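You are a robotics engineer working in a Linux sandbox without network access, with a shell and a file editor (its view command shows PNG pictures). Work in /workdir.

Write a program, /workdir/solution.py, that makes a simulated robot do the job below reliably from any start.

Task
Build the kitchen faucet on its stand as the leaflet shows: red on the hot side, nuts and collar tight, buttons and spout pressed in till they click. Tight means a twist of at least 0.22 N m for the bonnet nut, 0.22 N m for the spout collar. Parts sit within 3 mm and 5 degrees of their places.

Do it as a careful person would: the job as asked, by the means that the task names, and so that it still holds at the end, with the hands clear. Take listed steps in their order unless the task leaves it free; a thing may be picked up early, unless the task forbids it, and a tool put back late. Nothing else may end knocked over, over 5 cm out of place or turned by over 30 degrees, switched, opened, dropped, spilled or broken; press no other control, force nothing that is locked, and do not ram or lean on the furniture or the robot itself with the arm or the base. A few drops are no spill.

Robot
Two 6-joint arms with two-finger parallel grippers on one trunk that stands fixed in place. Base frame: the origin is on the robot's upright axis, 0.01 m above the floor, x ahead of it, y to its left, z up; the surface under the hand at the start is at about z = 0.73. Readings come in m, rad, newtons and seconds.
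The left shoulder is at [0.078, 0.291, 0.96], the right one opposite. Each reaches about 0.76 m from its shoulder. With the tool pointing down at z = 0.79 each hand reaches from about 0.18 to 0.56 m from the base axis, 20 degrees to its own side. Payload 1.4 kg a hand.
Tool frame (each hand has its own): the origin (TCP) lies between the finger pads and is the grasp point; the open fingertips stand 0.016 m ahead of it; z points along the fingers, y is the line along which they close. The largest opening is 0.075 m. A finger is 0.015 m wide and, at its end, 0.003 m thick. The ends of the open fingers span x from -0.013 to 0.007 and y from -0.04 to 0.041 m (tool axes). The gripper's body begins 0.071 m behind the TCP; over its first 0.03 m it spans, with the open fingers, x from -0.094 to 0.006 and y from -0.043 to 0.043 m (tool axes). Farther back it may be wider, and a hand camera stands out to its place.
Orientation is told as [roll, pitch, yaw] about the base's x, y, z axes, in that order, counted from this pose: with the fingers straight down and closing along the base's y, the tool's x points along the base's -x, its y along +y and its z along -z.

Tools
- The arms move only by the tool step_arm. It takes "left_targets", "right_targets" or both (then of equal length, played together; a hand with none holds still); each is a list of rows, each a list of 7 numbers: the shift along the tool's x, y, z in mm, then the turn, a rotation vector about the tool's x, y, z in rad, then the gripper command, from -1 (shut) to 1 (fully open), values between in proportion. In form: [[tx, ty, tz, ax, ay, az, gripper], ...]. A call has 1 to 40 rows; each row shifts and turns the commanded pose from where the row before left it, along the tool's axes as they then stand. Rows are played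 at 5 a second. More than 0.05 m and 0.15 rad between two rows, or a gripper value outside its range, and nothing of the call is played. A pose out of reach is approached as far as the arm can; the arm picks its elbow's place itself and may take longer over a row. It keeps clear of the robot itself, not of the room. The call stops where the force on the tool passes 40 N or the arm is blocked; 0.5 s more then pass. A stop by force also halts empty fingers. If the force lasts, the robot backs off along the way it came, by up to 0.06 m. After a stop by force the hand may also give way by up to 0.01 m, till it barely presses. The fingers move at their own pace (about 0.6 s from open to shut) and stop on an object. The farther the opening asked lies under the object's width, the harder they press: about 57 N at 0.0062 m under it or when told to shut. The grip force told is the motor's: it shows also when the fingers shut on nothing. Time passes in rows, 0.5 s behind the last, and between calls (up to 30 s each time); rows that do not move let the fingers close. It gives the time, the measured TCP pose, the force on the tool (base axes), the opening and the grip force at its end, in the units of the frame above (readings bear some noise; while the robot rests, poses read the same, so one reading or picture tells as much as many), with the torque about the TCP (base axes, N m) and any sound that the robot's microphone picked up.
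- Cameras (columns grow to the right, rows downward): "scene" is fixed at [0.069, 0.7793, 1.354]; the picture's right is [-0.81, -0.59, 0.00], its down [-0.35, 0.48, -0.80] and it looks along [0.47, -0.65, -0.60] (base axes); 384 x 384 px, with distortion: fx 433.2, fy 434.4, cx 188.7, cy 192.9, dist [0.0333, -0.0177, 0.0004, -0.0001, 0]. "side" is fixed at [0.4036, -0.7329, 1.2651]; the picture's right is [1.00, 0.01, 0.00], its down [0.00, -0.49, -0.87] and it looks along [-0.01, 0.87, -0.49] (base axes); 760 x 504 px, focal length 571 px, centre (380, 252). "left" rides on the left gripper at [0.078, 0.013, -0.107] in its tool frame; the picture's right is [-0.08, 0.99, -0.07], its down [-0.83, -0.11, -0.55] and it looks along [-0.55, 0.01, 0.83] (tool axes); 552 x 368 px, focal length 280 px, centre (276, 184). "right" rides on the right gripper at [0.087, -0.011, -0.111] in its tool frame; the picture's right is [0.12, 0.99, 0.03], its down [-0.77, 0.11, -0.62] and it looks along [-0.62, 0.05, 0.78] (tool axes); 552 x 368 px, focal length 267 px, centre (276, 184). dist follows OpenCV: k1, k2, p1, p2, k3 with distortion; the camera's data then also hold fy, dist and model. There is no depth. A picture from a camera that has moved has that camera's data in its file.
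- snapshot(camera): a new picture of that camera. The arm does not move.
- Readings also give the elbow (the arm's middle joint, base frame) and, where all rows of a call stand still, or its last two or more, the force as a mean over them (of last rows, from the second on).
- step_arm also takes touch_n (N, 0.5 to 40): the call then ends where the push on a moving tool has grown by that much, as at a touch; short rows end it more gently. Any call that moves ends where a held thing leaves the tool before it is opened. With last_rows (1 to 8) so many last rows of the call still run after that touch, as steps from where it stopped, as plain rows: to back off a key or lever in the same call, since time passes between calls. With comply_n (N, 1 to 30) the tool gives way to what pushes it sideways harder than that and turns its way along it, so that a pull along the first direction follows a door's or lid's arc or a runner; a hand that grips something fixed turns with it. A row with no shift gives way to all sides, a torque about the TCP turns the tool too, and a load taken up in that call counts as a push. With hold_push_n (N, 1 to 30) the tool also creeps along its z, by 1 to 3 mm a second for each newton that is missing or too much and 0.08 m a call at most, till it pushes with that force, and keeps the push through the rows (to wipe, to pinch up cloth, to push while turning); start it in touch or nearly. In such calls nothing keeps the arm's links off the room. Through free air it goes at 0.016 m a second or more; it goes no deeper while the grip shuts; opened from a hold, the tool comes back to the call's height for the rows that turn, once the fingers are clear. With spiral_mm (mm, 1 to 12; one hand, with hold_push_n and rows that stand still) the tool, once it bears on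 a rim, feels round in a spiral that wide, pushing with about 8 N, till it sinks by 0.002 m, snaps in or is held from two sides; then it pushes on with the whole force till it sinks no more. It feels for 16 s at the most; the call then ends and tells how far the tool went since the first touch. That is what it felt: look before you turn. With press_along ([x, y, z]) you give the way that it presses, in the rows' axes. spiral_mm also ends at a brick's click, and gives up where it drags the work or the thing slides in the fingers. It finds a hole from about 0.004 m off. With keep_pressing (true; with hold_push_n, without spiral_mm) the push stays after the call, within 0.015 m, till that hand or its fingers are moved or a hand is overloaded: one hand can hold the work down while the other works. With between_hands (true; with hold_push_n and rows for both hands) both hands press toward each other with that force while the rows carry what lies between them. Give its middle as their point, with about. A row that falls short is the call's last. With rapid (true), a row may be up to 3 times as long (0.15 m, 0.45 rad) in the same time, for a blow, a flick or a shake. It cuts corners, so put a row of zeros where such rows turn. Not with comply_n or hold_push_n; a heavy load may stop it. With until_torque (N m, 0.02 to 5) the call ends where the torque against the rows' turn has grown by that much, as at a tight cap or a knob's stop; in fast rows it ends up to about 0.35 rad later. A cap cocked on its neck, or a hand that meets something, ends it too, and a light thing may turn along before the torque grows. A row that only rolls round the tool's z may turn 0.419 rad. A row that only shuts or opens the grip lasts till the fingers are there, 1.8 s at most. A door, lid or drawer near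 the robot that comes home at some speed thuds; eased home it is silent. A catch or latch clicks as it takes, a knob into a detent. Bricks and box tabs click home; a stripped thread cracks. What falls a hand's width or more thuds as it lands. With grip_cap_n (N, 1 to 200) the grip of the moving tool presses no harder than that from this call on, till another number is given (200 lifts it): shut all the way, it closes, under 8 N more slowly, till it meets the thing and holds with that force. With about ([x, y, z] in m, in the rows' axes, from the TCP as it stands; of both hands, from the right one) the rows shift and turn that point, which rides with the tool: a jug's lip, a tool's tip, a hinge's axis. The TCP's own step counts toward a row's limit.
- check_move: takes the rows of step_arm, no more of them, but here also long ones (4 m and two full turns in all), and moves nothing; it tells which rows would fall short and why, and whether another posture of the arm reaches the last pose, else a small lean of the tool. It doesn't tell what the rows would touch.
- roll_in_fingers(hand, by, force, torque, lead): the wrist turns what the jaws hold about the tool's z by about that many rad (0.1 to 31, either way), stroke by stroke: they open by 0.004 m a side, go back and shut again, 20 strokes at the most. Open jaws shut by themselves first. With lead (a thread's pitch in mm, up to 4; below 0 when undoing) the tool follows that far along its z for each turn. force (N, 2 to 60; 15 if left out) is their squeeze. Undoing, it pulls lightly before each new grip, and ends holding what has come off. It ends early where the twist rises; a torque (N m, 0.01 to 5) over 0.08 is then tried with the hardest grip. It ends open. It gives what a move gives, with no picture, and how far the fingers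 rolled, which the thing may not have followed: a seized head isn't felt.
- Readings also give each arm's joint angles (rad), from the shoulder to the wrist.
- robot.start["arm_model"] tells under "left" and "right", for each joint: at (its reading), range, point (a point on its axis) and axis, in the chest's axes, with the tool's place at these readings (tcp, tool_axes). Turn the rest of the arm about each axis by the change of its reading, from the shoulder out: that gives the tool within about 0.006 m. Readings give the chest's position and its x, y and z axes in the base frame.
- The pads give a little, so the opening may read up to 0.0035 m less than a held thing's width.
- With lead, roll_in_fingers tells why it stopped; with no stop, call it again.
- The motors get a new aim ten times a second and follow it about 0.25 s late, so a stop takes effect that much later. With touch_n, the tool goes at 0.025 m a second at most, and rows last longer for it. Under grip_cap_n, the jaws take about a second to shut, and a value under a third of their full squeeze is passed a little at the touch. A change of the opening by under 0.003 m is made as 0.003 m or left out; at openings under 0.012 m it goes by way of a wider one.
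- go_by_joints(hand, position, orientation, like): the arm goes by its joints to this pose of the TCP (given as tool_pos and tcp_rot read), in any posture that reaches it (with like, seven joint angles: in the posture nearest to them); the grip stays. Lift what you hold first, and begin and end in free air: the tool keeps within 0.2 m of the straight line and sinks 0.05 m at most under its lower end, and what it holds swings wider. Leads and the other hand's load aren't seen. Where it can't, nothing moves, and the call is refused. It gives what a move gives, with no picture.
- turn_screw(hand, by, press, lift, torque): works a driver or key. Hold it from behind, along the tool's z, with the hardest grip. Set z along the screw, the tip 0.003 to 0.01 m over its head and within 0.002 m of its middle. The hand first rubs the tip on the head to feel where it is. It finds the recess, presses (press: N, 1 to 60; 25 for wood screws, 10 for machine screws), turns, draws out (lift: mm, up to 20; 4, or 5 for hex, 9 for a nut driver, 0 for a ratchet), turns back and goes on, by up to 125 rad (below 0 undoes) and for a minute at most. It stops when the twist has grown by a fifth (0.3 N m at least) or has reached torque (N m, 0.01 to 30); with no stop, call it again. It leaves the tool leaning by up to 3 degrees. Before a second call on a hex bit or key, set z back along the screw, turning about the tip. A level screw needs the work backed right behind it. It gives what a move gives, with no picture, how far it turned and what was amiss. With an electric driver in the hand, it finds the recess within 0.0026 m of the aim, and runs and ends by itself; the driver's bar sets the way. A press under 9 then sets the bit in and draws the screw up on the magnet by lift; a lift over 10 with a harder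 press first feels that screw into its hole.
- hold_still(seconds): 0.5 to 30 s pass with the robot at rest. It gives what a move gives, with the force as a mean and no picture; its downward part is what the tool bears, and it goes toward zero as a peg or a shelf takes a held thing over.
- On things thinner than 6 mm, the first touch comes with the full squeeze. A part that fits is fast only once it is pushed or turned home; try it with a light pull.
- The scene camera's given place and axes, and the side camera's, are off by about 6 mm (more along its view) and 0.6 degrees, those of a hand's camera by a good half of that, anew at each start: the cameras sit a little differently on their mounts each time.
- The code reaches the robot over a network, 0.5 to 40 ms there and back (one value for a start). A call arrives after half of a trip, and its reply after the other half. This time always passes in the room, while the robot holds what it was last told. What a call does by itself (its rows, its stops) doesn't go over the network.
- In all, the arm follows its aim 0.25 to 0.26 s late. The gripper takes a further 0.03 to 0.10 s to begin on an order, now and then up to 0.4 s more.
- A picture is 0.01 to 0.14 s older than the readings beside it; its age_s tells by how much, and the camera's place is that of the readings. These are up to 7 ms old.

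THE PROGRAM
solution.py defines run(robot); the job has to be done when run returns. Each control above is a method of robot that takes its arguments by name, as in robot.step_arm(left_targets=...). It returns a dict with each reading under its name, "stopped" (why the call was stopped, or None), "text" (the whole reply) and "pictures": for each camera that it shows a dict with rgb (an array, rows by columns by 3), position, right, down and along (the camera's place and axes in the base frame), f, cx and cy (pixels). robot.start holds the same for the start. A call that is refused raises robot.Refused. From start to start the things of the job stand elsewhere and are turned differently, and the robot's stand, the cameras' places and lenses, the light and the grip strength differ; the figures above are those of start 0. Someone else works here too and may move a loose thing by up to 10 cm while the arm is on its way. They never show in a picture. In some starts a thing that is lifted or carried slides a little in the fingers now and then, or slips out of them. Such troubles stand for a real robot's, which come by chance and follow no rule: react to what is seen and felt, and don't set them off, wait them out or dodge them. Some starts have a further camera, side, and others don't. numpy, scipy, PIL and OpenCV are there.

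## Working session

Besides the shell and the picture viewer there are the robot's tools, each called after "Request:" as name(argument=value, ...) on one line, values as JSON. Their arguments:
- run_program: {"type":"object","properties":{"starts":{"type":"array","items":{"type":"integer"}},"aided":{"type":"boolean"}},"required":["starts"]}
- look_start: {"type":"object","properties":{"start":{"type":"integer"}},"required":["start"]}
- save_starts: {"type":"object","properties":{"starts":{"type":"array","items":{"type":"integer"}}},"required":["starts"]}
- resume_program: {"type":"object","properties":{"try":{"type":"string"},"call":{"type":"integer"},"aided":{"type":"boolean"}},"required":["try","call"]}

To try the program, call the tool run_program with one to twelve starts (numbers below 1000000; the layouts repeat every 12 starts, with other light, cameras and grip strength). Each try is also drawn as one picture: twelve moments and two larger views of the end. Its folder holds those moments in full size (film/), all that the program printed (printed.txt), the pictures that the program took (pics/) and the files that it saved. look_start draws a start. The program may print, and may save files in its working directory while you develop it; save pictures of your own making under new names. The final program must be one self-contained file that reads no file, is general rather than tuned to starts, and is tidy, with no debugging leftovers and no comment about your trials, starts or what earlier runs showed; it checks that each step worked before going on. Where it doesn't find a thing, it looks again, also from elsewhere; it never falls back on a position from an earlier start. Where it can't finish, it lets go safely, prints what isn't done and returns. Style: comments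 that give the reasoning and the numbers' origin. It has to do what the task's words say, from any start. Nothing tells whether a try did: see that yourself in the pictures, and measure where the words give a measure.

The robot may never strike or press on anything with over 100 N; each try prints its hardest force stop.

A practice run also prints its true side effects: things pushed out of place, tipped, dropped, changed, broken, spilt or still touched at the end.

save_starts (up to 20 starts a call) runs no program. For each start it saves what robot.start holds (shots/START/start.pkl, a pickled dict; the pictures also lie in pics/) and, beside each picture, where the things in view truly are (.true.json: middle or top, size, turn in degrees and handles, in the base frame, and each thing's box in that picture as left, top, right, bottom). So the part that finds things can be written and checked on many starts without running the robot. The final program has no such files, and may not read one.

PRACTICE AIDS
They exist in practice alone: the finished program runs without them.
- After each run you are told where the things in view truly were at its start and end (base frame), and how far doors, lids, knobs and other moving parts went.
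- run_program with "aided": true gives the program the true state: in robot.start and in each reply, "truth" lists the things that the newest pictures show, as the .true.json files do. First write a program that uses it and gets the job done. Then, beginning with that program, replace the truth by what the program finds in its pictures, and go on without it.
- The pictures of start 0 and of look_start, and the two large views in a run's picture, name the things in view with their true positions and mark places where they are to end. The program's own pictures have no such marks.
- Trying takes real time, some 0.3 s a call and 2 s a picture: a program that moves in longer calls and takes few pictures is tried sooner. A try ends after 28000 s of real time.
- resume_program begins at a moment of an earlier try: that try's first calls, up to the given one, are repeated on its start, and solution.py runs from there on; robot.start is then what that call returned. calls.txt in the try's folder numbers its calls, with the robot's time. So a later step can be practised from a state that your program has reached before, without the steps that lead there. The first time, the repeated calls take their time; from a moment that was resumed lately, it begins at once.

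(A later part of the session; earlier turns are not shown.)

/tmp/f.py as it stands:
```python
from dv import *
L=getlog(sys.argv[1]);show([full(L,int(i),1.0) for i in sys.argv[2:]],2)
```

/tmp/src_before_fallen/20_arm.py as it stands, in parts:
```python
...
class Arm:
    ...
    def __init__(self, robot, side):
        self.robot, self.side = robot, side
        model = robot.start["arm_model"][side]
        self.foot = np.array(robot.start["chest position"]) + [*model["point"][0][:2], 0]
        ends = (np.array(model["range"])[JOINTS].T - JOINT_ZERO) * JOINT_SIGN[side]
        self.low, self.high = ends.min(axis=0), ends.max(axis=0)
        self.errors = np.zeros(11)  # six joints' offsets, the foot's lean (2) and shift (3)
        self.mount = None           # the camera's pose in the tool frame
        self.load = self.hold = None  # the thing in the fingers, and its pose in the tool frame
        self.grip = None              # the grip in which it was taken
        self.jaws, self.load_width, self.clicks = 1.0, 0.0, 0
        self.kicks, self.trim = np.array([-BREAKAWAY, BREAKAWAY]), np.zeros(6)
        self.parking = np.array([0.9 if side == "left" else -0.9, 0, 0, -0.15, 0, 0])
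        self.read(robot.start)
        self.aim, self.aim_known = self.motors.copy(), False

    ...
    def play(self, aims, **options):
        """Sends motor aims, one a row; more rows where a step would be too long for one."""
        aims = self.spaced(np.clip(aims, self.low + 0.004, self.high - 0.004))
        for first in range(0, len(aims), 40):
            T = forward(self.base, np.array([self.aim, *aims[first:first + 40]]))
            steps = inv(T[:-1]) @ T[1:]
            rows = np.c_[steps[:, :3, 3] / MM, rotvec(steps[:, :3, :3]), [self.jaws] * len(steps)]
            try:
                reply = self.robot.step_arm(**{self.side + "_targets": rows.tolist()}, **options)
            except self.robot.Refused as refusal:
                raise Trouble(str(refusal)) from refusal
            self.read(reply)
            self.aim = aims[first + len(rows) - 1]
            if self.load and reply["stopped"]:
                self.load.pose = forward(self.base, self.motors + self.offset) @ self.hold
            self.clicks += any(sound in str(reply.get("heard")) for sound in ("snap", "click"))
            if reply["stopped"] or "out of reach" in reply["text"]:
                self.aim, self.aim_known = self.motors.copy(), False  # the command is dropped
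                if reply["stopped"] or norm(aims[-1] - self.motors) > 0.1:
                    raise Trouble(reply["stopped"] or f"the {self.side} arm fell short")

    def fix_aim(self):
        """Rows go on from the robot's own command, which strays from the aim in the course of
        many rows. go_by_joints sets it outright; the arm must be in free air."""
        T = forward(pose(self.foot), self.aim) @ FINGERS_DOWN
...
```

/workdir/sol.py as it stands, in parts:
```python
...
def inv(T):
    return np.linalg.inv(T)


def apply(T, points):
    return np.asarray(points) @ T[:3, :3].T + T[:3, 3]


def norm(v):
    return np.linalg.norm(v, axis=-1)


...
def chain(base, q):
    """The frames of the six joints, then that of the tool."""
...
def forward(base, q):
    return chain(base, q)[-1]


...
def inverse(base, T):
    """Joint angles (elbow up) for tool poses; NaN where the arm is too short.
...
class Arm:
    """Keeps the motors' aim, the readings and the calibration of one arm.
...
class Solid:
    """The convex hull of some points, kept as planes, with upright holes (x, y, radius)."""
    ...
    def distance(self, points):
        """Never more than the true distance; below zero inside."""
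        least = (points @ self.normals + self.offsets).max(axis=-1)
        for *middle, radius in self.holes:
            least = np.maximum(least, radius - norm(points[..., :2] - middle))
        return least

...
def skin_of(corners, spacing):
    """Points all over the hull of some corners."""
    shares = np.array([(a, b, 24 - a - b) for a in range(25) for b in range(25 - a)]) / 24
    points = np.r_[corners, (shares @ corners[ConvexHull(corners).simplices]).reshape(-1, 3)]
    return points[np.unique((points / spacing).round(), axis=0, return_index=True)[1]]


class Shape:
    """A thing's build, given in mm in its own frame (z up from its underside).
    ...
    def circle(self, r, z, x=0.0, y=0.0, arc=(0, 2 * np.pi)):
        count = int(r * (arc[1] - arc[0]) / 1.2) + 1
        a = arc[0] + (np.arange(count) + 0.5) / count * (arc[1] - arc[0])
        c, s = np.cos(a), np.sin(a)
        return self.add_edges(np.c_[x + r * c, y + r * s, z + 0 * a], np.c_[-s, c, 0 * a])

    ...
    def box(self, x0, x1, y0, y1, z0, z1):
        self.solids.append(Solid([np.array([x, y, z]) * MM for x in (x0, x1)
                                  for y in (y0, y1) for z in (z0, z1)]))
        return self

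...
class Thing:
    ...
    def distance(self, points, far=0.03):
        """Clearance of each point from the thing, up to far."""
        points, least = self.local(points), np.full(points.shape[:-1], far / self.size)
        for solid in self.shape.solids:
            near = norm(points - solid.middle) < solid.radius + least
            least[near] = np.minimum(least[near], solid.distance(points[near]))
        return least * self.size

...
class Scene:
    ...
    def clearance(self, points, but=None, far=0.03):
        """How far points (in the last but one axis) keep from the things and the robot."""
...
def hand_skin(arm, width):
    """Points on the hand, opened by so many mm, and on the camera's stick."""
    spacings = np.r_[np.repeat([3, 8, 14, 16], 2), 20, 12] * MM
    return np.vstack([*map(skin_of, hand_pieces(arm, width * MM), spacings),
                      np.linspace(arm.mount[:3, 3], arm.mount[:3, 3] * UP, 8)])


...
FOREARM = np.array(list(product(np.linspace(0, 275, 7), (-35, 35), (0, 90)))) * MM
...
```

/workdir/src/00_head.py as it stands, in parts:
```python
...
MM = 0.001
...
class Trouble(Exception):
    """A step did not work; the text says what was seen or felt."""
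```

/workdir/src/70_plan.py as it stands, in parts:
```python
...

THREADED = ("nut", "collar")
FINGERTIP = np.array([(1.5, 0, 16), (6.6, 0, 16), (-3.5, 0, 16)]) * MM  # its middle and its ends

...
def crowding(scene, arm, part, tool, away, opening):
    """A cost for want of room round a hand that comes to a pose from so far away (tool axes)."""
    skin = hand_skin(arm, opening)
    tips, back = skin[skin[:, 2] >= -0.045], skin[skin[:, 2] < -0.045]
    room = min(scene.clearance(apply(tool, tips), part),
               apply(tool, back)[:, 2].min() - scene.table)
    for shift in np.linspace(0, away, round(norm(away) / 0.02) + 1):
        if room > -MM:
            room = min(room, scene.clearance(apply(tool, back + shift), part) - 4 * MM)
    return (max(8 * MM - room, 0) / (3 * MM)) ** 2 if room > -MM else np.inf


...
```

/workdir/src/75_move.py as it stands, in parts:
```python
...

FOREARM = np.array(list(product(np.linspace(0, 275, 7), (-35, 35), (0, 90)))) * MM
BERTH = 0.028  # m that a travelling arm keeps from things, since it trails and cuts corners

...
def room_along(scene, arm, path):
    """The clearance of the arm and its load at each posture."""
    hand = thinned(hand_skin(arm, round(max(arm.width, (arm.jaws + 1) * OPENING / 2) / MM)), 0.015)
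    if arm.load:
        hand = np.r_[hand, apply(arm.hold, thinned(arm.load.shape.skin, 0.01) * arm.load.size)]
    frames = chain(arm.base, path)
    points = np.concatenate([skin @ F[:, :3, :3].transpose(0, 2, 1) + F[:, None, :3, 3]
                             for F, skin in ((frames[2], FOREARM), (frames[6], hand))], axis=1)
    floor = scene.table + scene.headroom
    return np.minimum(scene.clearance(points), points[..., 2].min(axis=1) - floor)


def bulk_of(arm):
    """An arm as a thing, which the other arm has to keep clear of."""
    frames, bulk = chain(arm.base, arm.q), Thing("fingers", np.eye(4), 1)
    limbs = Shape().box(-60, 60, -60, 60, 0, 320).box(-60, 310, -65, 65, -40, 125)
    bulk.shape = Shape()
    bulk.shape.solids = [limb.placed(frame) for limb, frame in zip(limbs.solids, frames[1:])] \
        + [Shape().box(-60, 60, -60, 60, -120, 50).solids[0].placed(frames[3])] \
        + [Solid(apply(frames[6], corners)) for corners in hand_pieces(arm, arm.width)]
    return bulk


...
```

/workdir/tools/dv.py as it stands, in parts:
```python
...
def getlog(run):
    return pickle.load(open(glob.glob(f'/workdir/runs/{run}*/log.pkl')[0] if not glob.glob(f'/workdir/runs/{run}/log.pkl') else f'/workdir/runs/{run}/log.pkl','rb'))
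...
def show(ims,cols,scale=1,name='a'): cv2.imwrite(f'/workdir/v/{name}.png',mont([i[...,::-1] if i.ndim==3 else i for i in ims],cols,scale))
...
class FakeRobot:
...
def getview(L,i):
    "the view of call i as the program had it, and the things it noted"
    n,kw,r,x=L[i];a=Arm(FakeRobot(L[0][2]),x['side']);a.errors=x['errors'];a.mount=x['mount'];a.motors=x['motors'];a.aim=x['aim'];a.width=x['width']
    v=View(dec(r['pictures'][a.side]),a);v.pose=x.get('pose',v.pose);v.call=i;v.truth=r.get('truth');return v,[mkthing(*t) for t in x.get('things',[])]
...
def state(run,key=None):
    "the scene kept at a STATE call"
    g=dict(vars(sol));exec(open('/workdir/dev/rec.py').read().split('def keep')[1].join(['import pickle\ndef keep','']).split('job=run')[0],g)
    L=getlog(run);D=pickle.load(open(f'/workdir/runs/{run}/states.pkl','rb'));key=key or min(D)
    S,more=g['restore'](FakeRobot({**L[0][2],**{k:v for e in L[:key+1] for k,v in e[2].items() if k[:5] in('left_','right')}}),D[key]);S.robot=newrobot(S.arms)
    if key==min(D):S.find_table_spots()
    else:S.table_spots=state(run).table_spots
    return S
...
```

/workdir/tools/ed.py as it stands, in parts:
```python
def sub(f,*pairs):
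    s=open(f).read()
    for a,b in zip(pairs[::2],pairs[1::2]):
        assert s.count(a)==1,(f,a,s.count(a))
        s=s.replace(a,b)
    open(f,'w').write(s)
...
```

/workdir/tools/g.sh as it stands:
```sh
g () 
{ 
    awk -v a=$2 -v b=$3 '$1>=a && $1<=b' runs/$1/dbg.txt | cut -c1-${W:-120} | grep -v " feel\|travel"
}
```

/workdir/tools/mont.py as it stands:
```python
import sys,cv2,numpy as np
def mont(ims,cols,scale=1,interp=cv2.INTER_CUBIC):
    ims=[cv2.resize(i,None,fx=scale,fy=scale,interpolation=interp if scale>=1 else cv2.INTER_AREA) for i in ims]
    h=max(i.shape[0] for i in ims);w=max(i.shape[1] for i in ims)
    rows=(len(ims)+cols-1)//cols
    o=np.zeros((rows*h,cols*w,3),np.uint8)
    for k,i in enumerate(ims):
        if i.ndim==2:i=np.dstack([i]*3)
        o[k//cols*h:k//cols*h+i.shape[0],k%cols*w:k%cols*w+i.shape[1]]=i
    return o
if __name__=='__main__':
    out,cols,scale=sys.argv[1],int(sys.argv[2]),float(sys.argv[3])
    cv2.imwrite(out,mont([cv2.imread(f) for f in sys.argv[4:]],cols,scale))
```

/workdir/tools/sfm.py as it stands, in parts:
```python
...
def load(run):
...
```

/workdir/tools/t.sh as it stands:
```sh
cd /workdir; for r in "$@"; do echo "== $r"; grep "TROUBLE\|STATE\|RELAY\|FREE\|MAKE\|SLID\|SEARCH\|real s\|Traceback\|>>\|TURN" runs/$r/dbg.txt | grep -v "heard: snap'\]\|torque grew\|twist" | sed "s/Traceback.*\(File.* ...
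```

Request:
run_program(starts=[101,104,105,106,107], aided=true)

```text
start 101: the program ran to its end; ended at 1816 s after 979 calls; force stops 0; side effects: none; picture: runs/046_start101/film.png
truly, at the start (base frame, m): deck plate middle [0.585, 0.202, 0.748], turned -88.0 degrees; hot cartridge middle [0.334, 0.574, 0.76], turned -163.0 degrees; trim bell middle [0.348, 0.175, 0.746], turned 37.0 degrees; faucet lever middle [0.428, -0.22, 0.738], turned -53.0 degrees; cold cartridge middle [0.398, 0.418, 0.76], turned 41.0 degrees; trim bell middle [0.206, 0.402, 0.746], turned 113.0 degrees; faucet lever middle [0.62, 0.006, 0.738], turned -154.0 degrees; bonnet nut middle [0.267, 0.275, 0.739], turned 157.0 degrees; hot button middle [0.301, 0.469, 0.736], turned 69.0 degrees; bonnet nut middle [0.569, 0.621, 0.739], turned -117.0 degrees; cold button middle [0.574, 0.392, 0.736], turned 157.0 degrees; spout collar middle [0.374, -0.045, 0.743], turned 125.0 degrees; gooseneck spout middle [0.614, -0.142, 0.819], turned -172.0 degrees
truly, at the end (base frame, m): deck plate middle [0.447, 0.204, 0.777], turned -82.0 degrees; trim bell middle [0.461, 0.107, 0.799], turned 24.0 degrees; faucet lever middle [0.465, 0.082, 0.823], turned -83.0 degrees; cold cartridge middle [0.462, 0.107, 0.807], turned -83.0 degrees; trim bell middle [0.435, 0.303, 0.799], turned 154.0 degrees; faucet lever middle [0.431, 0.328, 0.823], turned 97.0 degrees; bonnet nut middle [0.462, 0.107, 0.796], turned -5.0 degrees; hot button middle [0.434, 0.303, 0.837], turned 79.0 degrees; bonnet nut middle [0.434, 0.303, 0.796], turned 7.0 degrees; cold button middle [0.462, 0.107, 0.837], turned 134.0 degrees; spout collar middle [0.448, 0.205, 0.795],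 turned -39.0 degrees; gooseneck spout middle [0.396, 0.197, 0.869], turned -82.0 degrees
The faucet is built.

start 104: the program ran to its end; ended at 1793 s after 931 calls; force stops 0; side effects: none; picture: runs/046_start104/film.png
truly, at the start (base frame, m): deck plate middle [0.418, 0.55, 0.762], turned -60.0 degrees; hot cartridge middle [0.098, 0.682, 0.774], turned -141.0 degrees; trim bell middle [0.497, 0.3, 0.76], turned 97.0 degrees; faucet lever middle [0.556, 0.408, 0.752], turned 160.0 degrees; cold cartridge middle [0.155, 0.626, 0.774], turned -124.0 degrees; trim bell middle [0.757, 0.3, 0.76], turned 14.0 degrees; faucet lever middle [0.305, 0.164, 0.752], turned 13.0 degrees; bonnet nut middle [0.311, 0.699, 0.753], turned -118.0 degrees; hot button middle [0.188, 0.464, 0.75], turned 114.0 degrees; cold button middle [0.229, 0.833, 0.75], turned 116.0 degrees; spout collar middle [0.024, 0.731, 0.757], turned -98.0 degrees; gooseneck spout middle [0.651, 0.297, 0.832], turned -136.0 degrees
truly, at the end (base frame, m): deck plate middle [0.312, 0.477, 0.79], turned 134.0 degrees; hot cartridge middle [0.244, 0.548, 0.82], turned 133.0 degrees; trim bell middle [0.243, 0.549, 0.812], turned 93.0 degrees; faucet lever middle [0.397, 0.391, 0.836], turned -47.0 degrees; cold cartridge middle [0.381, 0.409, 0.82], turned 133.0 degrees; trim bell middle [0.381, 0.409, 0.812], turned 47.0 degrees; faucet lever middle [0.227, 0.566, 0.836], turned 134.0 degrees; bonnet nut middle [0.381, 0.409, 0.81], turned -63.0 degrees; hot button middle [0.244, 0.548, 0.85], turned -38.0 degrees; cold button middle [0.381, 0.409, 0.85], turned -20.0 degrees; spout collar middle [0.312, 0.478, 0.809], turned -48.0 degrees; gooseneck spout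 middle [0.276, 0.442, 0.882], turned -45.0 degrees
The faucet is built.

start 105: the program ran to its end; ended at 1805 s after 971 calls; force stops 0; side effects: none; picture: runs/046_start105/film.png
truly, at the start (base frame, m): deck plate middle [0.568, 0.212, 0.755], turned -68.0 degrees; hot cartridge middle [0.351, 0.159, 0.766], turned -27.0 degrees; trim bell middle [0.668, -0.101, 0.753], turned -179.0 degrees; faucet lever middle [0.355, -0.13, 0.745], turned 175.0 degrees; cold cartridge middle [0.512, 0.357, 0.766], turned 135.0 degrees; trim bell middle [0.505, -0.02, 0.753], turned 15.0 degrees; faucet lever middle [0.293, 0.062, 0.745], turned 148.0 degrees; bonnet nut middle [0.657, 0.495, 0.746], turned 137.0 degrees; hot button middle [0.359, 0.283, 0.743], turned -88.0 degrees; bonnet nut middle [0.287, 0.276, 0.746], turned -135.0 degrees; cold button middle [0.439, 0.441, 0.743], turned -74.0 degrees; spout collar middle [0.384, 0.38, 0.75], turned -108.0 degrees; gooseneck spout middle [0.621, -0.147, 0.824], turned -171.0 degrees
truly, at the end (base frame, m): deck plate middle [0.449, 0.199, 0.783], turned -81.0 degrees; hot cartridge middle [0.434, 0.293, 0.811], turned -83.0 degrees; trim bell middle [0.463, 0.105, 0.804], turned -143.0 degrees; faucet lever middle [0.467, 0.081, 0.828], turned -82.0 degrees; cold cartridge middle [0.464, 0.104, 0.811], turned 98.0 degrees; trim bell middle [0.433, 0.293, 0.804], turned 55.0 degrees; faucet lever middle [0.43, 0.317, 0.828], turned 97.0 degrees; bonnet nut middle [0.464, 0.104, 0.801], turned 29.0 degrees; hot button middle [0.434, 0.293, 0.841], turned -108.0 degrees; bonnet nut middle [0.434, 0.293, 0.801], turned -153.0 degrees; cold button middle [0.464, 0.104, 0.841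], turned -110.0 degrees; spout collar middle [0.449, 0.199, 0.801], turned 98.0 degrees; gooseneck spout middle [0.399, 0.189, 0.872], turned -79.0 degrees
The faucet is built.

start 106: the program ran to its end; ended at 1815 s after 949 calls; force stops 0; side effects: none; picture: runs/046_start106/film.png
truly, at the start (base frame, m): deck plate middle [0.626, 0.062, 0.75], turned -87.0 degrees; hot cartridge middle [0.388, 0.062, 0.761], turned 49.0 degrees; trim bell middle [0.466, -0.175, 0.748], turned -134.0 degrees; faucet lever middle [0.337, -0.09, 0.74], turned 119.0 degrees; cold cartridge middle [0.613, 0.445, 0.761], turned 157.0 degrees; trim bell middle [0.568, -0.417, 0.748], turned 80.0 degrees; faucet lever middle [0.322, -0.231, 0.74], turned -171.0 degrees; bonnet nut middle [0.521, 0.344, 0.741], turned -127.0 degrees; bonnet nut middle [0.714, 0.395, 0.741], turned -109.0 degrees; cold button middle [0.364, 0.206, 0.737], turned 79.0 degrees; spout collar middle [0.508, 0.492, 0.744], turned -73.0 degrees; gooseneck spout middle [0.518, -0.299, 0.819], turned 167.0 degrees
truly, at the end (base frame, m): deck plate middle [0.489, 0.086, 0.778], turned -103.0 degrees; hot cartridge middle [0.511, 0.179, 0.807], turned 75.0 degrees; trim bell middle [0.511, 0.18, 0.799], turned -129.0 degrees; faucet lever middle [0.517, 0.202, 0.823], turned 75.0 degrees; cold cartridge middle [0.467, -0.009, 0.807], turned 75.0 degrees; trim bell middle [0.467, -0.01, 0.799], turned 156.0 degrees; faucet lever middle [0.461, -0.033, 0.823], turned -104.0 degrees; bonnet nut middle [0.467, -0.01, 0.797], turned 88.0 degrees; hot button middle [0.511, 0.179, 0.837], turned 56.0 degrees; bonnet nut middle [0.511, 0.179, 0.797], turned 103.0 degrees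; cold button middle [0.467, -0.009, 0.837], turned 80.0 degrees; spout collar middle [0.489, 0.085, 0.796], turned 121.0 degrees; gooseneck spout middle [0.439, 0.096, 0.868], turned -103.0 degrees
The faucet is built.

start 107: the program ran to its end; ended at 1819 s after 943 calls; force stops 0; side effects: none; picture: runs/046_start107/film.png
truly, at the start (base frame, m): deck plate middle [0.593, 0.295, 0.751], turned -97.0 degrees; hot cartridge middle [0.532, 0.381, 0.763], turned -81.0 degrees; trim bell middle [0.356, -0.093, 0.75], turned -153.0 degrees; faucet lever middle [0.356, -0.002, 0.741], turned -149.0 degrees; cold cartridge middle [0.304, 0.286, 0.763], turned -144.0 degrees; trim bell middle [0.481, -0.211, 0.75], turned -178.0 degrees; faucet lever middle [0.605, 0.091, 0.741], turned -147.0 degrees; bonnet nut middle [0.467, 0.632, 0.742], turned 49.0 degrees; hot button middle [0.354, 0.387, 0.739], turned 9.0 degrees; bonnet nut middle [0.483, 0.546, 0.742], turned 44.0 degrees; cold button middle [0.635, 0.53, 0.739], turned 125.0 degrees; spout collar middle [0.431, 0.487, 0.746], turned -3.0 degrees; gooseneck spout middle [0.61, -0.094, 0.822], turned -176.0 degrees
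truly, at the end (base frame, m): deck plate middle [0.467, 0.264, 0.78], turned -86.0 degrees; hot cartridge middle [0.461, 0.361, 0.809], turned -86.0 degrees; trim bell middle [0.46, 0.361, 0.802], turned -107.0 degrees; faucet lever middle [0.476, 0.141, 0.826], turned -88.0 degrees; cold cartridge middle [0.475, 0.165, 0.809], turned -88.0 degrees; trim bell middle [0.476, 0.166, 0.802], turned -113.0 degrees; faucet lever middle [0.459, 0.386, 0.826], turned 94.0 degrees; bonnet nut middle [0.461, 0.361, 0.799], turned -43.0 degrees; hot button middle [0.461, 0.361, 0.84], turned -77.0 degrees; bonnet nut middle [0.476, 0.165, 0.799], turned -45.0 degrees; cold button middle [0.475, 0.165, 0.84], turned 68.0 degrees; spout collar middle [0.468, 0.263, 0.798], turned -99.0 degrees; gooseneck spout middle [0.417, 0.259, 0.872], turned -86.0 degrees
The faucet is built.
```

```bash
cd /workdir; W=130 tools/t.sh $(ls runs | tail -5) | grep -v "SLID \|SEARCH"; ls runs/046_start101
```

```text
== 046_start101
74 #0 74 RELAY [441.9 253.6] left 20 3.0 8.5
138 #1 178 #2 220 #3 220 RELAY [396. 504.] left 35 2.0 1.2
223 TROUBLE the nut is not where it was
352 #4 463 #5 563 #6 563 FREE 1.4 left 17 [30.1 17.9 0. ] 1.99
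574 SLIDE [30.1 17.9 0. ] [32.8 20.2 0. ]
611 #7 643 #8 643 RELAY [380. 584.] left 50 3.6 0.7
979 real s 2158
== 046_start104
312 #4 401 #5 483 #6 527 #7 527 MAKE WAY 18.1 left 45 45.0
540 FREE 3.3 left 65 [-20.6 51. 0. ] 0.73
554 SLIDE [-20.6 51. 0. ] [-22.2 53.5 -0. ]
555 RELAY [444. 248.] left 55 0.9 0.4
580 >> ['the left forearm leant on something, up to 4 N']
581 >> ['the left forearm leant on something, up to 5 N']
582 >> ['the left forearm leant on something, up to 6 N']
583 >> ['the left forearm leant on something, up to 10 N']
584 >> ['the left forearm leant on something, up to 8 N']
585 >> ['the left forearm leant on something, up to 7 N']
587 >> ['the left forearm leant on something, up to 7 N']
591 >> ['the left forearm leant on something, up to 7 N']
592 >> ['the left forearm leant on something, up to 7 N']
593 >> ['the left forearm leant on something, up to 11 N']
594 >> ['the left forearm leant on something, up to 8 N']
595 >> ['the left forearm leant on something, up to 8 N']
596 >> ['the left forearm leant on something, up to 8 N']
598 >> ['the left forearm leant on something, up to 8 N']
601 >> ['the left forearm leant on something, up to 5 N']
602 >> ['the left forearm leant on something, up to 8 N']
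603 >> ['the left forearm leant on something, up to 8 N']
604 >> ['the left forearm leant on something, up to 8 N']
605 >> ['the left forearm leant on something, up to 10 N']
606 >> ['the left forearm leant on something, up to 10 N']
608 >> ['the left forearm leant on something, up to 9 N']
611 >> ['the left forearm leant on something, up to 6 N']
612 >> ['the left forearm leant on something, up to 8 N']
613 >> ['the left forearm leant on something, up to 8 N']
614 >> ['the left forearm leant on something, up to 8 N']
615 >> ['the left forearm leant on something, up to 9 N']
616 >> ['the left forearm leant on something, up to 10 N']
617 TROUBLE the hand does not get to the bell
618 >> ['the left forearm leant on something, up to 7 N']
619 >> ['the left forearm leant on something, up to 6 N']
620 >> ['the left forearm leant on something, up to 5 N']
651 #8 685 #9 719 #10 719 FREE 2.6 left 27 [-38.5 39.3 0. ] 2.03
729 SLIDE [-38.5 39.3 0. ] [-38.8 33.1 0. ]
931 real s 2144
== 046_start105
185 #2 218 #3 218 RELAY [396. -72.] left 35 2.1 1.3
349 #4 457 #5 554 #6 592 #7 592 MAKE WAY 1.4 right 60 45.0
607 RELAY [396. -72.] right 45 0.6 0.9
673 #8 714 #9 717 TROUBLE the lever is not where it was
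772 #10 772 RELAY [316. -40.] left 35 0.2 3.1
825 #11 857 #12 971 real s 2085
== 046_start106
65 #0 65 RELAY [498.2 128.8] left 25 5.7 9.0
124 #1 166 #2 202 #3 202 RELAY [444. 408.] left 45 5.1 1.1
332 #4 458 #5 559 #6 559 RELAY [412. 344.] left 40 0.2 0.7
618 #7 661 #8 698 #9 778 #10 778 FREE 9.9 left 12 [46.7 65. 0. ] 0.77
792 SLIDE [46.7 65. 0. ] [49.3 67.3 0. ]
825 #11 860 #12 949 real s 2096
== 046_start107
74 #0 74 RELAY [461.5 307.1] left 25 3.1 8.6
142 #1 175 #2 210 #3 305 #4 409 #5 494 #6 535 #7 535 RELAY [300. 136.] right 15 0.0 0.5
548 >> ['stopped in row 6 (right hand): the held thing left the tool; the commanded pose is now the measured one']
548 TROUBLE stopped in row 6 (right hand): the held thing left the tool; the commanded pose is now the measured one
560 RELAY [300. 136.] right 15 0.0 0.5
614 #8 614 RELAY [412. 536.] left 40 0.4 0.3
628 >> ['stopped in row 6 (left hand): the held thing left the tool; the commanded pose is now the measured one']
628 TROUBLE stopped in row 6 (left hand): the held thing left the tool; the commanded pose is now the measured one
645 RELAY [412. 536.] left 40 0.4 0.3
713 #9 746 #10 780 #11 780 RELAY [412. 536.] left 40 0.2 3.2
831 #12 943 real s 2089
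calls.txt
dbg.txt
film
film.png
log.pkl
pics
printed.txt
solution.py
states.pkl
```

```bash
cd /workdir; grep -c "leant\|bumped\|struck\|knock" runs/*/dbg.txt | grep -v ":0" | tr '\n' ' '; cat runs/04*/dbg.txt | grep ">>" | sed 's/^[0-9]* >> //; s/[0-9.]\+/N/g; s/left\|right/S/g' | cut -c1-150 | sort | uniq -c | sort -rn | head -14; . tools/g.sh; g 046_start104 555 651 | grep -v leant | cut -c1-150 | head -50; grep -n "leant" runs/046_start104/calls.txt | head -2
```

```text
runs/044_start6/dbg.txt:4 runs/046_start104/dbg.txt:30      76 step_arm ['stopped in row N (S hand): the torque grew by the amount asked; the commanded pose is now the measured one']
     75 step_arm ['heard: snap']
     34 step_arm ['the S forearm leant on something, up to N N']
      6 step_arm ['stopped in row N (S hand): the held thing S the tool; the commanded pose is now the measured one']
      4 step_arm ['stopped in row N (S hand): the force on the tool passed its limit at N N (the readings are from after the stop); the commanded pose is now 
      3 step_arm ['heard: thud']
      3 step_arm ["S hand out of reach, approached as far as the arm can: row N (row N: the arm would meet the robot's body; short by N m and N rad)"]
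      3 step_arm ["S hand out of reach, approached as far as the arm can: row N (row N: the arm can't take that pose from this posture; short by N m and N rad
      1 step_arm ['heard: thud', 'stopped in row N (S hand): the held thing S the tool; the commanded pose is now the measured one']
555 loose bell 0.70 [1.7 -5.9 0.4 -2.2 1.1 9.2]
555 PART bell 21.2 ('left', 45)
555 RELAY [444. 248.] left 55 0.9 0.4
558 loose bell 0.64 [-0.6 -1.2 0. 1.1 -0.9 -1.8]
565 loose bell 0.62 [1. 0.8 -1.2 2.8 3. -0.1]
565 pick miss [1.4 0.7 -1.4 8.9 0.9 6.3]
566 width 0.0454 0.04680327576904259
567 lift [0. 0. 20.] [-1.5 0.1 16.6]
568 held 0.77 [0.1 0.4 -0.3 -18.4 2.1 -3.8]
575 PART bell 0.4 ('left', -10)
578 loose bell 0.65 [-3.4 -1.7 1.6 1.2 11.9 3.4]
586 loose bell 0.65 [0.8 -0.8 -1.2 -2.6 4.7 3.8]
586 pick miss [-6.4 1.7 -12. 3.6 32.9 7. ]
597 loose bell 0.64 [0.1 1.3 -0. 1. 0.2 1.1]
597 pick miss [-8.7 2.4 -11.6 0.2 36.8 3.9]
607 loose bell 0.62 [0.1 1.2 0.1 -0.5 1.1 3.8]
607 pick miss [-4.8 1.8 -10.3 -3.7 35.6 5.6]
617 loose bell 0.64 [-0.1 0.2 1. 0.7 -2.4 2.2]
617 pick miss [-6. 0.9 -14. -1.2 19.2 5.3]
617 TROUBLE the hand does not get to the bell
620 PART bell 0.4 ('left', -10)
623 loose bell 0.66 [-0.4 0.4 0.5 9.2 -8.1 -5.4]
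627 loose bell 0.64 [0.6 -1. -1.1 1.3 4.4 0.4]
627 pick miss [0.4 -0.5 -0.9 7.2 5.2 -1.5]
628 width 0.0461 0.04680327576904259
629 lift [0. 0. 20.] [-0.6 0.9 17.8]
630 held 0.63 [0.1 -0.2 -0. 5.8 4.3 -12.1]
632 look 0.62 0.73 h 67.8 [1.6 2.7] [-6 10 0]
635 look 0.70 0.71 h 29.6 [0.7 0.9] [-6 -5 0]
637 look 0.69 0.72 h 29.0 [-1.4 -0. ] [-9 2 0]
639 look 0.75 0.68 h 15.9 [0.7 1.1] [0 16 0]
639 DIP 23 -7.1 1.5 ('T', 379, 409, 67, 48.0, 2)
641 look 0.73 0.60 h 2.3 [-0.2 0.3] [3 4 0]
644 look 0.74 0.60 h -0.5 [-0.9 0.6] [7 -8 0]
644 PRESS 8 -0.5 ('T', 381, 409, 52, 47.0, 0)
651 SIDE 0.69 [-0.2 0.7 1.6 8.9 9.8 -552.8] ('T', 381, 409, 52, 47.0, 0)
651 HOME [2. -0.6 0.1 0.9 0.1 -552.9]
651 STATE {'n': 8, 'hot': 1}
651 None
651 PART lever 0.4 ('left', -5)
```

```bash
cd /workdir; grep leant runs/044_start6/dbg.txt | cut -c1-100; cat > /tmp/ln.py <<'E'
from dv import *
L=getlog('046_start104');S=state('046_start104',651)
print([k for k in L[583][2] if k[:5] not in('left_','right')],repr(L[583][2]['text'][-200:]))
for i in(586,597,617,627):
    v,T=getview(L,i);q=L[i][3]['q'];F=chain(v.arm.base,q)
    print(i,np.degrees(q),'wrist',F[3][:3,3]*1000,'tool',F[6][:3,3]*1000,'eye',v.eye*1000)
    for t in S.things:
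        if t.kind in('spout','stand'):
            P=apply(t.pose,t.shape.skin*t.size)
            print('  ',t.kind,[(k,apply(inv(F[k]),P[norm(P-F[k][:3,3]).argmin()])*1000) for k in(3,4)],round(t.distance(apply(F[6],hand_skin(v.arm,67)),.1).min()*1000))
print([ (s.points.min(0)*1000,s.points.max(0)*1000) for s in S.tall_things])
E
./py /tmp/ln.py; ./py /tmp/f.py 046_start104 586 627; ls runs/046_start104/film
```

```text
973 >> step_arm ['the right forearm leant on something, up to 21 N']
974 >> step_arm ['the right forearm leant on something, up to 16 N']
975 >> step_arm ['the right forearm leant on something, up to 13 N']
976 >> step_arm ['the right forearm leant on something, up to 13 N']
['stopped', 'text', 'time', "left joints allow a turn about the tool's z of", 'the left forearm leant on something, up to 10 N', 'chest position', 'chest axes', 'truth', 'pictures'] " about the tool's z of: [2.094, -1.92]\nthe left forearm leant on something, up to 10 N\nchest position: [-0.0001, -0.0001, 0.9601]\nchest axes: [[1.0, 0.0, 0.0001], [0.0, 1.0, 0.0], [-0.0001, 0.0, 1.0]]"
586 [ -6.6  56.4 -23.  -23.1  -1.2   6.7] wrist [ 529.9  245.2 1031.9] tool [448.7 245.2 801.5] eye [388.7 255.  919. ]
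   stand [(3, array([-128. ,  132. , -216.2])), (4, array([-124.7,  133.2, -142.9]))] 81
   spout [(3, array([  81.9,   23.5, -104.2])), (4, array([ 70.8,  23.2, -41.5]))] 11
597 [ -6.5  56.8 -23.8 -22.9  -1.    6.9] wrist [ 531.5  245.4 1032.2] tool [451.2 245.8 801.5] eye [390.7 254.7 918.8]
   stand [(3, array([-130.1,  131.7, -216.3])), (4, array([-126.8,  132.3, -143.5]))] 82
   spout [(3, array([  80. ,   23.1, -105. ])), (4, array([ 68.9,  22.6, -42.3]))] 9
617 [ -6.1  56.7 -24.4 -21.3  -1.    6.8] wrist [ 532.5  248.4 1035.3] tool [448.4 248.8 806. ] eye [389.8 257.3 924.2]
   stand [(3, array([-125.8,  129.7, -221.4])), (4, array([-122.5,  130.3, -148.7]))] 78
   spout [(3, array([  81.7,   19.5, -106.9])), (4, array([ 70.8,  19.2, -44.4]))] 10
627 [-13.4  53.8 -15.  -28.5   5.2 -30.4] wrist [ 504.9  192.7 1019.5] tool [440.8 246.2 790.7] eye [406.5 293.  909.6]
   stand [(3, array([-135.8,  163.3, -205.3])), (4, array([-132.2,   86. , -183. ]))] 87
   spout [(3, array([  80. ,   80.4, -102.8])), (4, array([ 72.6,  74.2, -49.5]))] 36
[(array([435.7, 616.4, 754.6]), array([520.2, 661.6, 863. ]))]
00_0s.png
01_47s.png
02_112s.png
03_187s.png
04_273s.png
05_426s.png
06_586s.png
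07_901s.png
08_1063s.png
09_1243s.png
10_1555s.png
11_1793s.png
```

View /workdir/v/a.png

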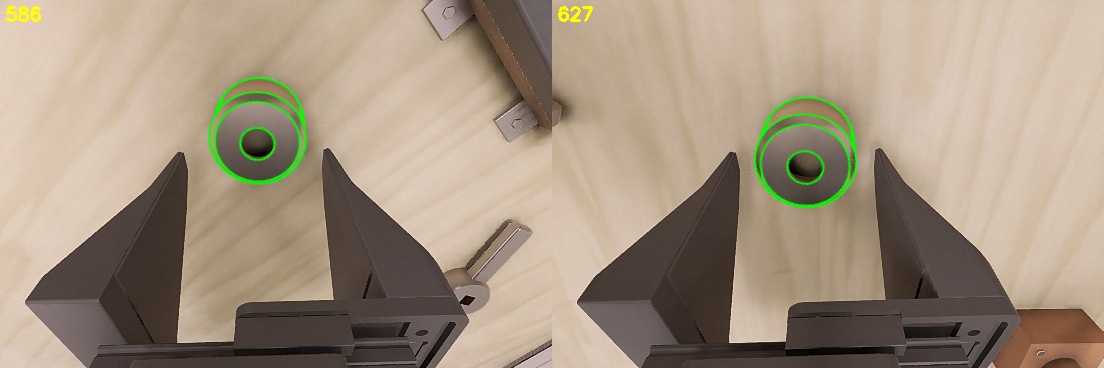

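```bash
cd /workdir && cat > /tmp/wr.py <<'E'
from dv import *
ims=[]
for run in sorted(glob.glob('shots/*/start.pkl')):
    st=pickle.load(open(run,'rb'))
    if 'side' not in st['pictures']:continue
    p=st['pictures']['side'];R=np.column_stack([p['right'],p['down'],p['along']])
    a=min([Arm(FakeRobot(st),h) for h in('left','right')],key=lambda a:norm(a.foot-p['position']));F=chain(a.base,a.q)
    pr=lambda P:(lambda l:l[...,:2]/l[...,2:]*p['f']+[p['cx'],p['cy']])((P-p['position'])@R)
    c=pr(F[4][:3,3]+[-.06,0,0]);half=p['f']*.22/norm(F[4][:3,3]-p['position']);k=600/2/half;M=np.array([[k,0,300-k*c[0]],[0,k,300-k*c[1]]])
    im=cv2.warpAffine(np.ascontiguousarray(p['rgb']),M,(600,600),flags=cv2.INTER_CUBIC);im=(255*(im/255)**.6).astype(np.uint8)
    def dots(P,col,r=1):
        for u in pr(P)@M[:,:2].T+M[:,2]:cv2.circle(im,tuple(u.round().astype(int)),r,col,-1)
    dots(apply(F[2],FOREARM),(0,255,255),2)
    dots(apply(F[3],np.array([(x,0,z) for x in range(-80,101,20) for z in range(-134,50,20)])*MM),(0,255,0))
    dots(np.array([F[3][:3,3],F[4][:3,3],F[6][:3,3]]),(255,0,0),3)
    ims.append(im);print(run,a.side,np.array(p['position'])*1000)
    if len(ims)==2:break
show(ims,2)
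E
./py /tmp/wr.py
```

```text
shots/0/start.pkl right [ 403.6 -732.9 1265.1]
shots/1/start.pkl right [-323.5 -623.  2332.1]
```

View /workdir/v/a.png

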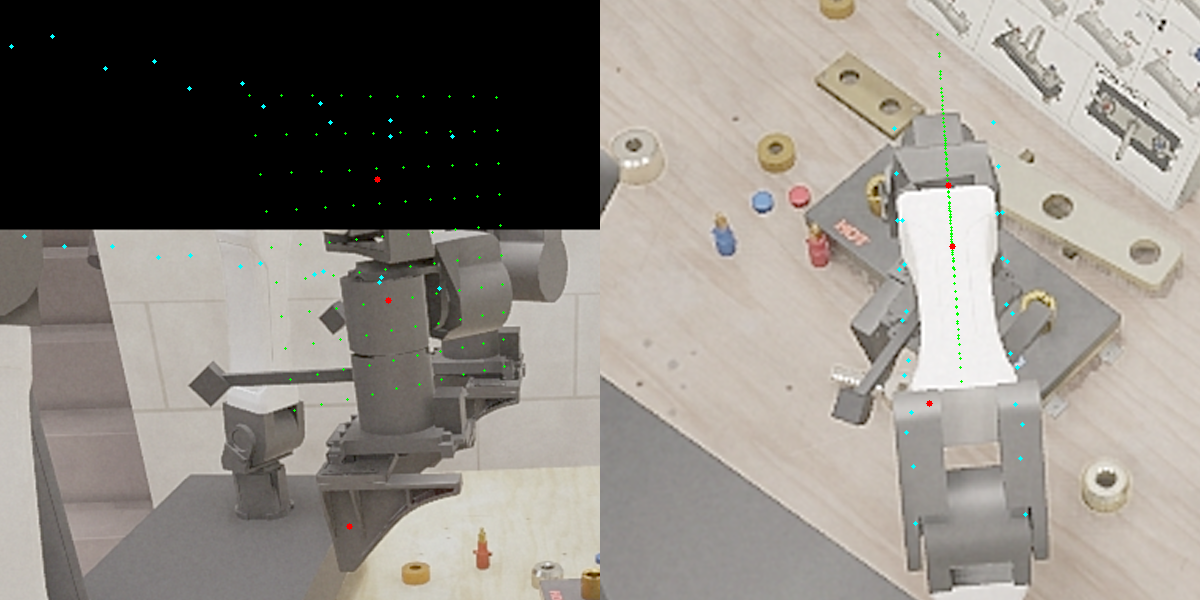

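```bash
cd /workdir && PYTHONPATH=tools python3 - <<'E'
from ed import *
sub('src/70_plan.py','''THREADED = ("nut", "collar")
''','''# The forearm, and the motor that stands out ahead of the wrist, as the fixed cameras show them.
FOREARM = Shape().box(0, 275, -38, 38, 0, 90).solids[0]
WRIST_MOTOR = Solid(MM * np.array([(x, 36 * np.sin(a), z + 36 * np.cos(a)) for a in np.arange(13) / 2
                                   for x, z in ((30, -74), (100, -74), (30, -20), (75, -20))]))
LIMB_SKINS = skin_of(FOREARM.points, 0.025), skin_of(WRIST_MOTOR.points, 0.018)


def carried_by(frames, points):
    return points @ frames[..., :3, :3].swapaxes(-1, -2) + frames[..., None, :3, 3]


def limb_points(arm, q):
    return np.concatenate(list(map(carried_by, chain(arm.base, q)[2:], LIMB_SKINS)), axis=-2)


THREADED = ("nut", "collar")
''','''    for shift in np.linspace(0, away, round(norm(away) / 0.02) + 1):
''','''    if room > -MM:
        room = min(room, scene.clearance(limb_points(arm, inverse(arm.base, tool)), part) - 0.012)
    for shift in np.linspace(0, away, round(norm(away) / 0.02) + 1):
''')
sub('src/70_plan.py','''WRIST_MOTOR = Solid(MM * np.array([(x, 36 * np.sin(a), z + 36 * np.cos(a)) for a in np.arange(13) / 2
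                                   for x, z in ((30, -74), (100, -74), (30, -20), (75, -20))]))
''','''WRIST_MOTOR = Solid([np.array([x, 36 * np.sin(k / 2), z + 36 * np.cos(k / 2)]) * MM
                     for x, z in ((30, -74), (100, -74), (30, -20), (75, -20)) for k in range(13)])
''')
sub('src/75_move.py','''FOREARM = np.array(list(product(np.linspace(0, 275, 7), (-35, 35), (0, 90)))) * MM
''','','''    frames = chain(arm.base, path)
    points = np.concatenate([skin @ F[:, :3, :3].transpose(0, 2, 1) + F[:, None, :3, 3]
                             for F, skin in ((frames[2], FOREARM), (frames[6], hand))], axis=1)
''','''    points = np.hstack([limb_points(arm, path), carried_by(forward(arm.base, path), hand)])
''','Shape().box(-60, 60, -60, 60, -120, 50).solids','Shape().box(-60, 110, -60, 60, -120, 50).solids')
sub('src/20_arm.py','''                    raise Trouble(reply["stopped"] or f"the {self.side} arm fell short")
''','''                    raise Trouble(reply["stopped"] or f"the {self.side} arm fell short")
            leant, self.leans = self.leans, "leant" in reply["text"]
            if self.leans and not leant:  # only once, so that the arm can draw back
                raise Trouble(f"the {self.side} arm touches something")
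''','''        self.jaws, self.load_width, self.clicks = 1.0, 0.0, 0
''','''        self.jaws, self.load_width, self.clicks, self.leans = 1.0, 0.0, 0, False
''')
E
tools/build.sh dev/m8.py; cat > /tmp/ln.py <<'E'
from dv import *
print([len(s) for s in LIMB_SKINS])
L=getlog('046_start104');S=state('046_start104',651)
for i in(578,586,597,617,627):
    v,T=getview(L,i);print(i,round(S.clearance(limb_points(v.arm,L[i][3]['q']),far=.1)*1000),end='; ')
L=getlog('044_start6');D=pickle.load(open('runs/044_start6/states.pkl','rb'));S=state('044_start6',max(k for k in D if k<970))
for i in range(972,977):a=S.arms[1];print(i,round(S.clearance(limb_points(a,L[i][3].get('after',np.zeros(6))+a.offset),far=.1)*1000),end='; ')
E
./py /tmp/ln.py; cat tools/lay.sh /tmp/pl.py
```

```text
[210, 131]
578 19; 586 -2; 597 -3; 617 -2; 627 46; 972 169; 973 169; 974 -1; 975 -1; 976 30; cd /workdir; export OMP_NUM_THREADS=1 OPENBLAS_NUM_THREADS=1; s=$1; shift
echo ${@:-$(seq 0 11)} | xargs -P2 -n1 ./py $s
from dv import *
import time
n=int(sys.argv[1]);S=scene_at(n,0)[0];out=[];t0=time.time()
def d(*a):
    if a[0]=='PART':
        if a[2]>5 or a[1].kind=='spout':out.append(f'{str(a[1])[-6:]} {a[2]} {a[3] and a[3][0][0]+str(a[3][1])};')
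    elif a[0]=='RELAY':out.append(f'[{a[2][0]}{a[3]} {a[4]}+{a[5]}]')
    else:out.append('<'+' '.join(map(str,a))+'>')
sol.dbg=d
def pu(S,arm,part,grip):S.things.remove(part);arm.load=part;arm.grip=grip
def hv(S,arm,place,rise,exact):p=arm.load;p.pose=best_turn(S,arm,p,place,arm.grip,rise,exact)[1]@inv(arm.grip.tool)
def sd(S,arm,place):hv(S,arm,place,.03,False);S.things.append(arm.load);arm.load=None
def sl(S,arm,p,tool,shift):p.pose=pose(shift)@p.pose
def sw(S,arm,p,g,t):p.pose=p.pose@spin(2,t)
sol.pick_up=sol.grasp=pu;sol.set_down=sd;sol.hover=hv;sol.slide=sl;sol.swivel=sw
for k,c,y in STEPS+STEPS[-1:]:
    seat=Seat(S,k,c,y)
    try:
        for _ in range(5):
            arm=take(seat)
            if arm:arm.load=None;break
    except Trouble as e:out.append(str(e))
    if k=='spout':S.things.append(seat.part)
    else:S.stand.shape=S.stand.carrying(Thing(k,seat.pose,S.size)).shape
print(n,*out,round(time.time()-t0),flush=True)
```

```bash
cd /workdir && timeout 570 tools/lay.sh /tmp/pl.py 2>&1 | cut -c1-420
```

```text
0 plate 12.5 l-15; bell 7.0 l35; [r25 0.0+0.5] lever 8.4 l5; [l15 0.0+0.9] button 12.3 l0; <FREE 1.2 left 27 [19.8  2.6  0. ] 0.97> spout 6.4 r65; spout 1.6 l10; 52
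1 plate 51.2 l45; [l20 5.5+8.9] plate 8.9 l-5; tridge 9.0 l25; [l50 1.3+2.3] nut 14.2 l40; [l40 4.4+0.9] lever inf None; <MAKE WAY 3.8 right 50 -70.0> lever inf None; [r50 1.8+0.7] spout 9.4 r55; spout 3.9 l20; 70
2 plate 10.3 l-10; lever inf None; <MAKE WAY 4.4 right 65 70.0> lever inf None; [r50 1.4+1.0] spout 13.1 r65; spout 1.7 l0; 60
3 plate 8.4 l-5; bell 18.7 l45; [l55 1.0+0.6] button 10.4 l-10; <FREE 1.1 left 17 [19.7  3.5  0. ] 1.01> spout 8.9 r60; spout 1.6 l0; 53
4 plate 34.9 r40; [l35 5.5+8.9] plate 8.9 l0; spout 5.1 r55; spout 8.4 l15; 31
5 plate 26.9 l40; [l20 3.0+8.4] plate 8.4 l-10; nut 7.6 l30; [l35 2.0+0.9] bell 11.1 l-10; <FREE 1.4 left 17 [34.6  5.1  0. ] 2.01> lever inf None; [l50 0.7+0.3] spout 4.8 r65; spout 1.5 l5; 63
6 plate 15.9 l-20; [l20 3.0+8.9] plate 8.9 l-10; collar 9.1 l35; [l40 3.0+0.6] bell 6.8 l35; [r35 0.1+0.8] lever 7.7 l35; [l40 0.2+0.3] button inf None; <FREE 3.4 left 27 [ 23.  -26.4   0. ] 1.06> button 5.4 l25; spout 5.3 r55; spout 1.7 l10; 76
7 plate inf None; [l35 3.5+8.6] plate 8.6 l-5; bell inf None; [r55 1.8+0.7] bell 6.2 r35; [r-5 0.0+1.0] lever inf None; [l50 3.0+0.6] button 11.7 l35; [l35 3.6+2.9] spout 3.9 r65; spout 2.1 l15; 41
9 plate 9.1 l15; nut 8.3 l35; [l35 2.2+1.3] bell inf None; <MAKE WAY 1.5 right 55 -70.0> bell 12.7 r35; [r50 0.8+0.8] button 6.7 l30; [l35 0.2+2.4] spout 5.2 r55; spout 1.6 l0; 47
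8 plate 8.6 l-5; bell inf None; <MAKE WAY 17.7 left 45 70.0> bell 44.7 l55; <FREE 3.2 left 65 [ 0.3 20.   0. ] 0.79> bell 29.1 l50; [l55 2.1+0.6] button 10.4 l-5; <FREE 2.0 left 27 [-18.4   7.9   0. ] 2.03> spout 17.2 l35; spout 1.5 l0; 109
11 plate 44.2 l40; [l25 3.1+8.6] plate 8.6 l-5; bell 10.6 r40; [r15 0.0+0.6] lever 14.4 l40; [l40 0.4+0.2] button 8.9 l35; [l40 0.2+2.9] spout 3.9 r65; spout 1.6 l5; 39
10 plate inf None; [l25 4.9+9.1] plate 9.1 l-10; nut 20.6 l45; [l45 5.3+1.3] bell 8.0 l35; [l40 0.3+0.8] button inf None; <FREE 9.7 left 17 [34.5  5.7  0. ] 0.78> button 7.9 l30; [l30 2.4+2.6] spout 3.3 r65; spout 2.2 l20; 95
```

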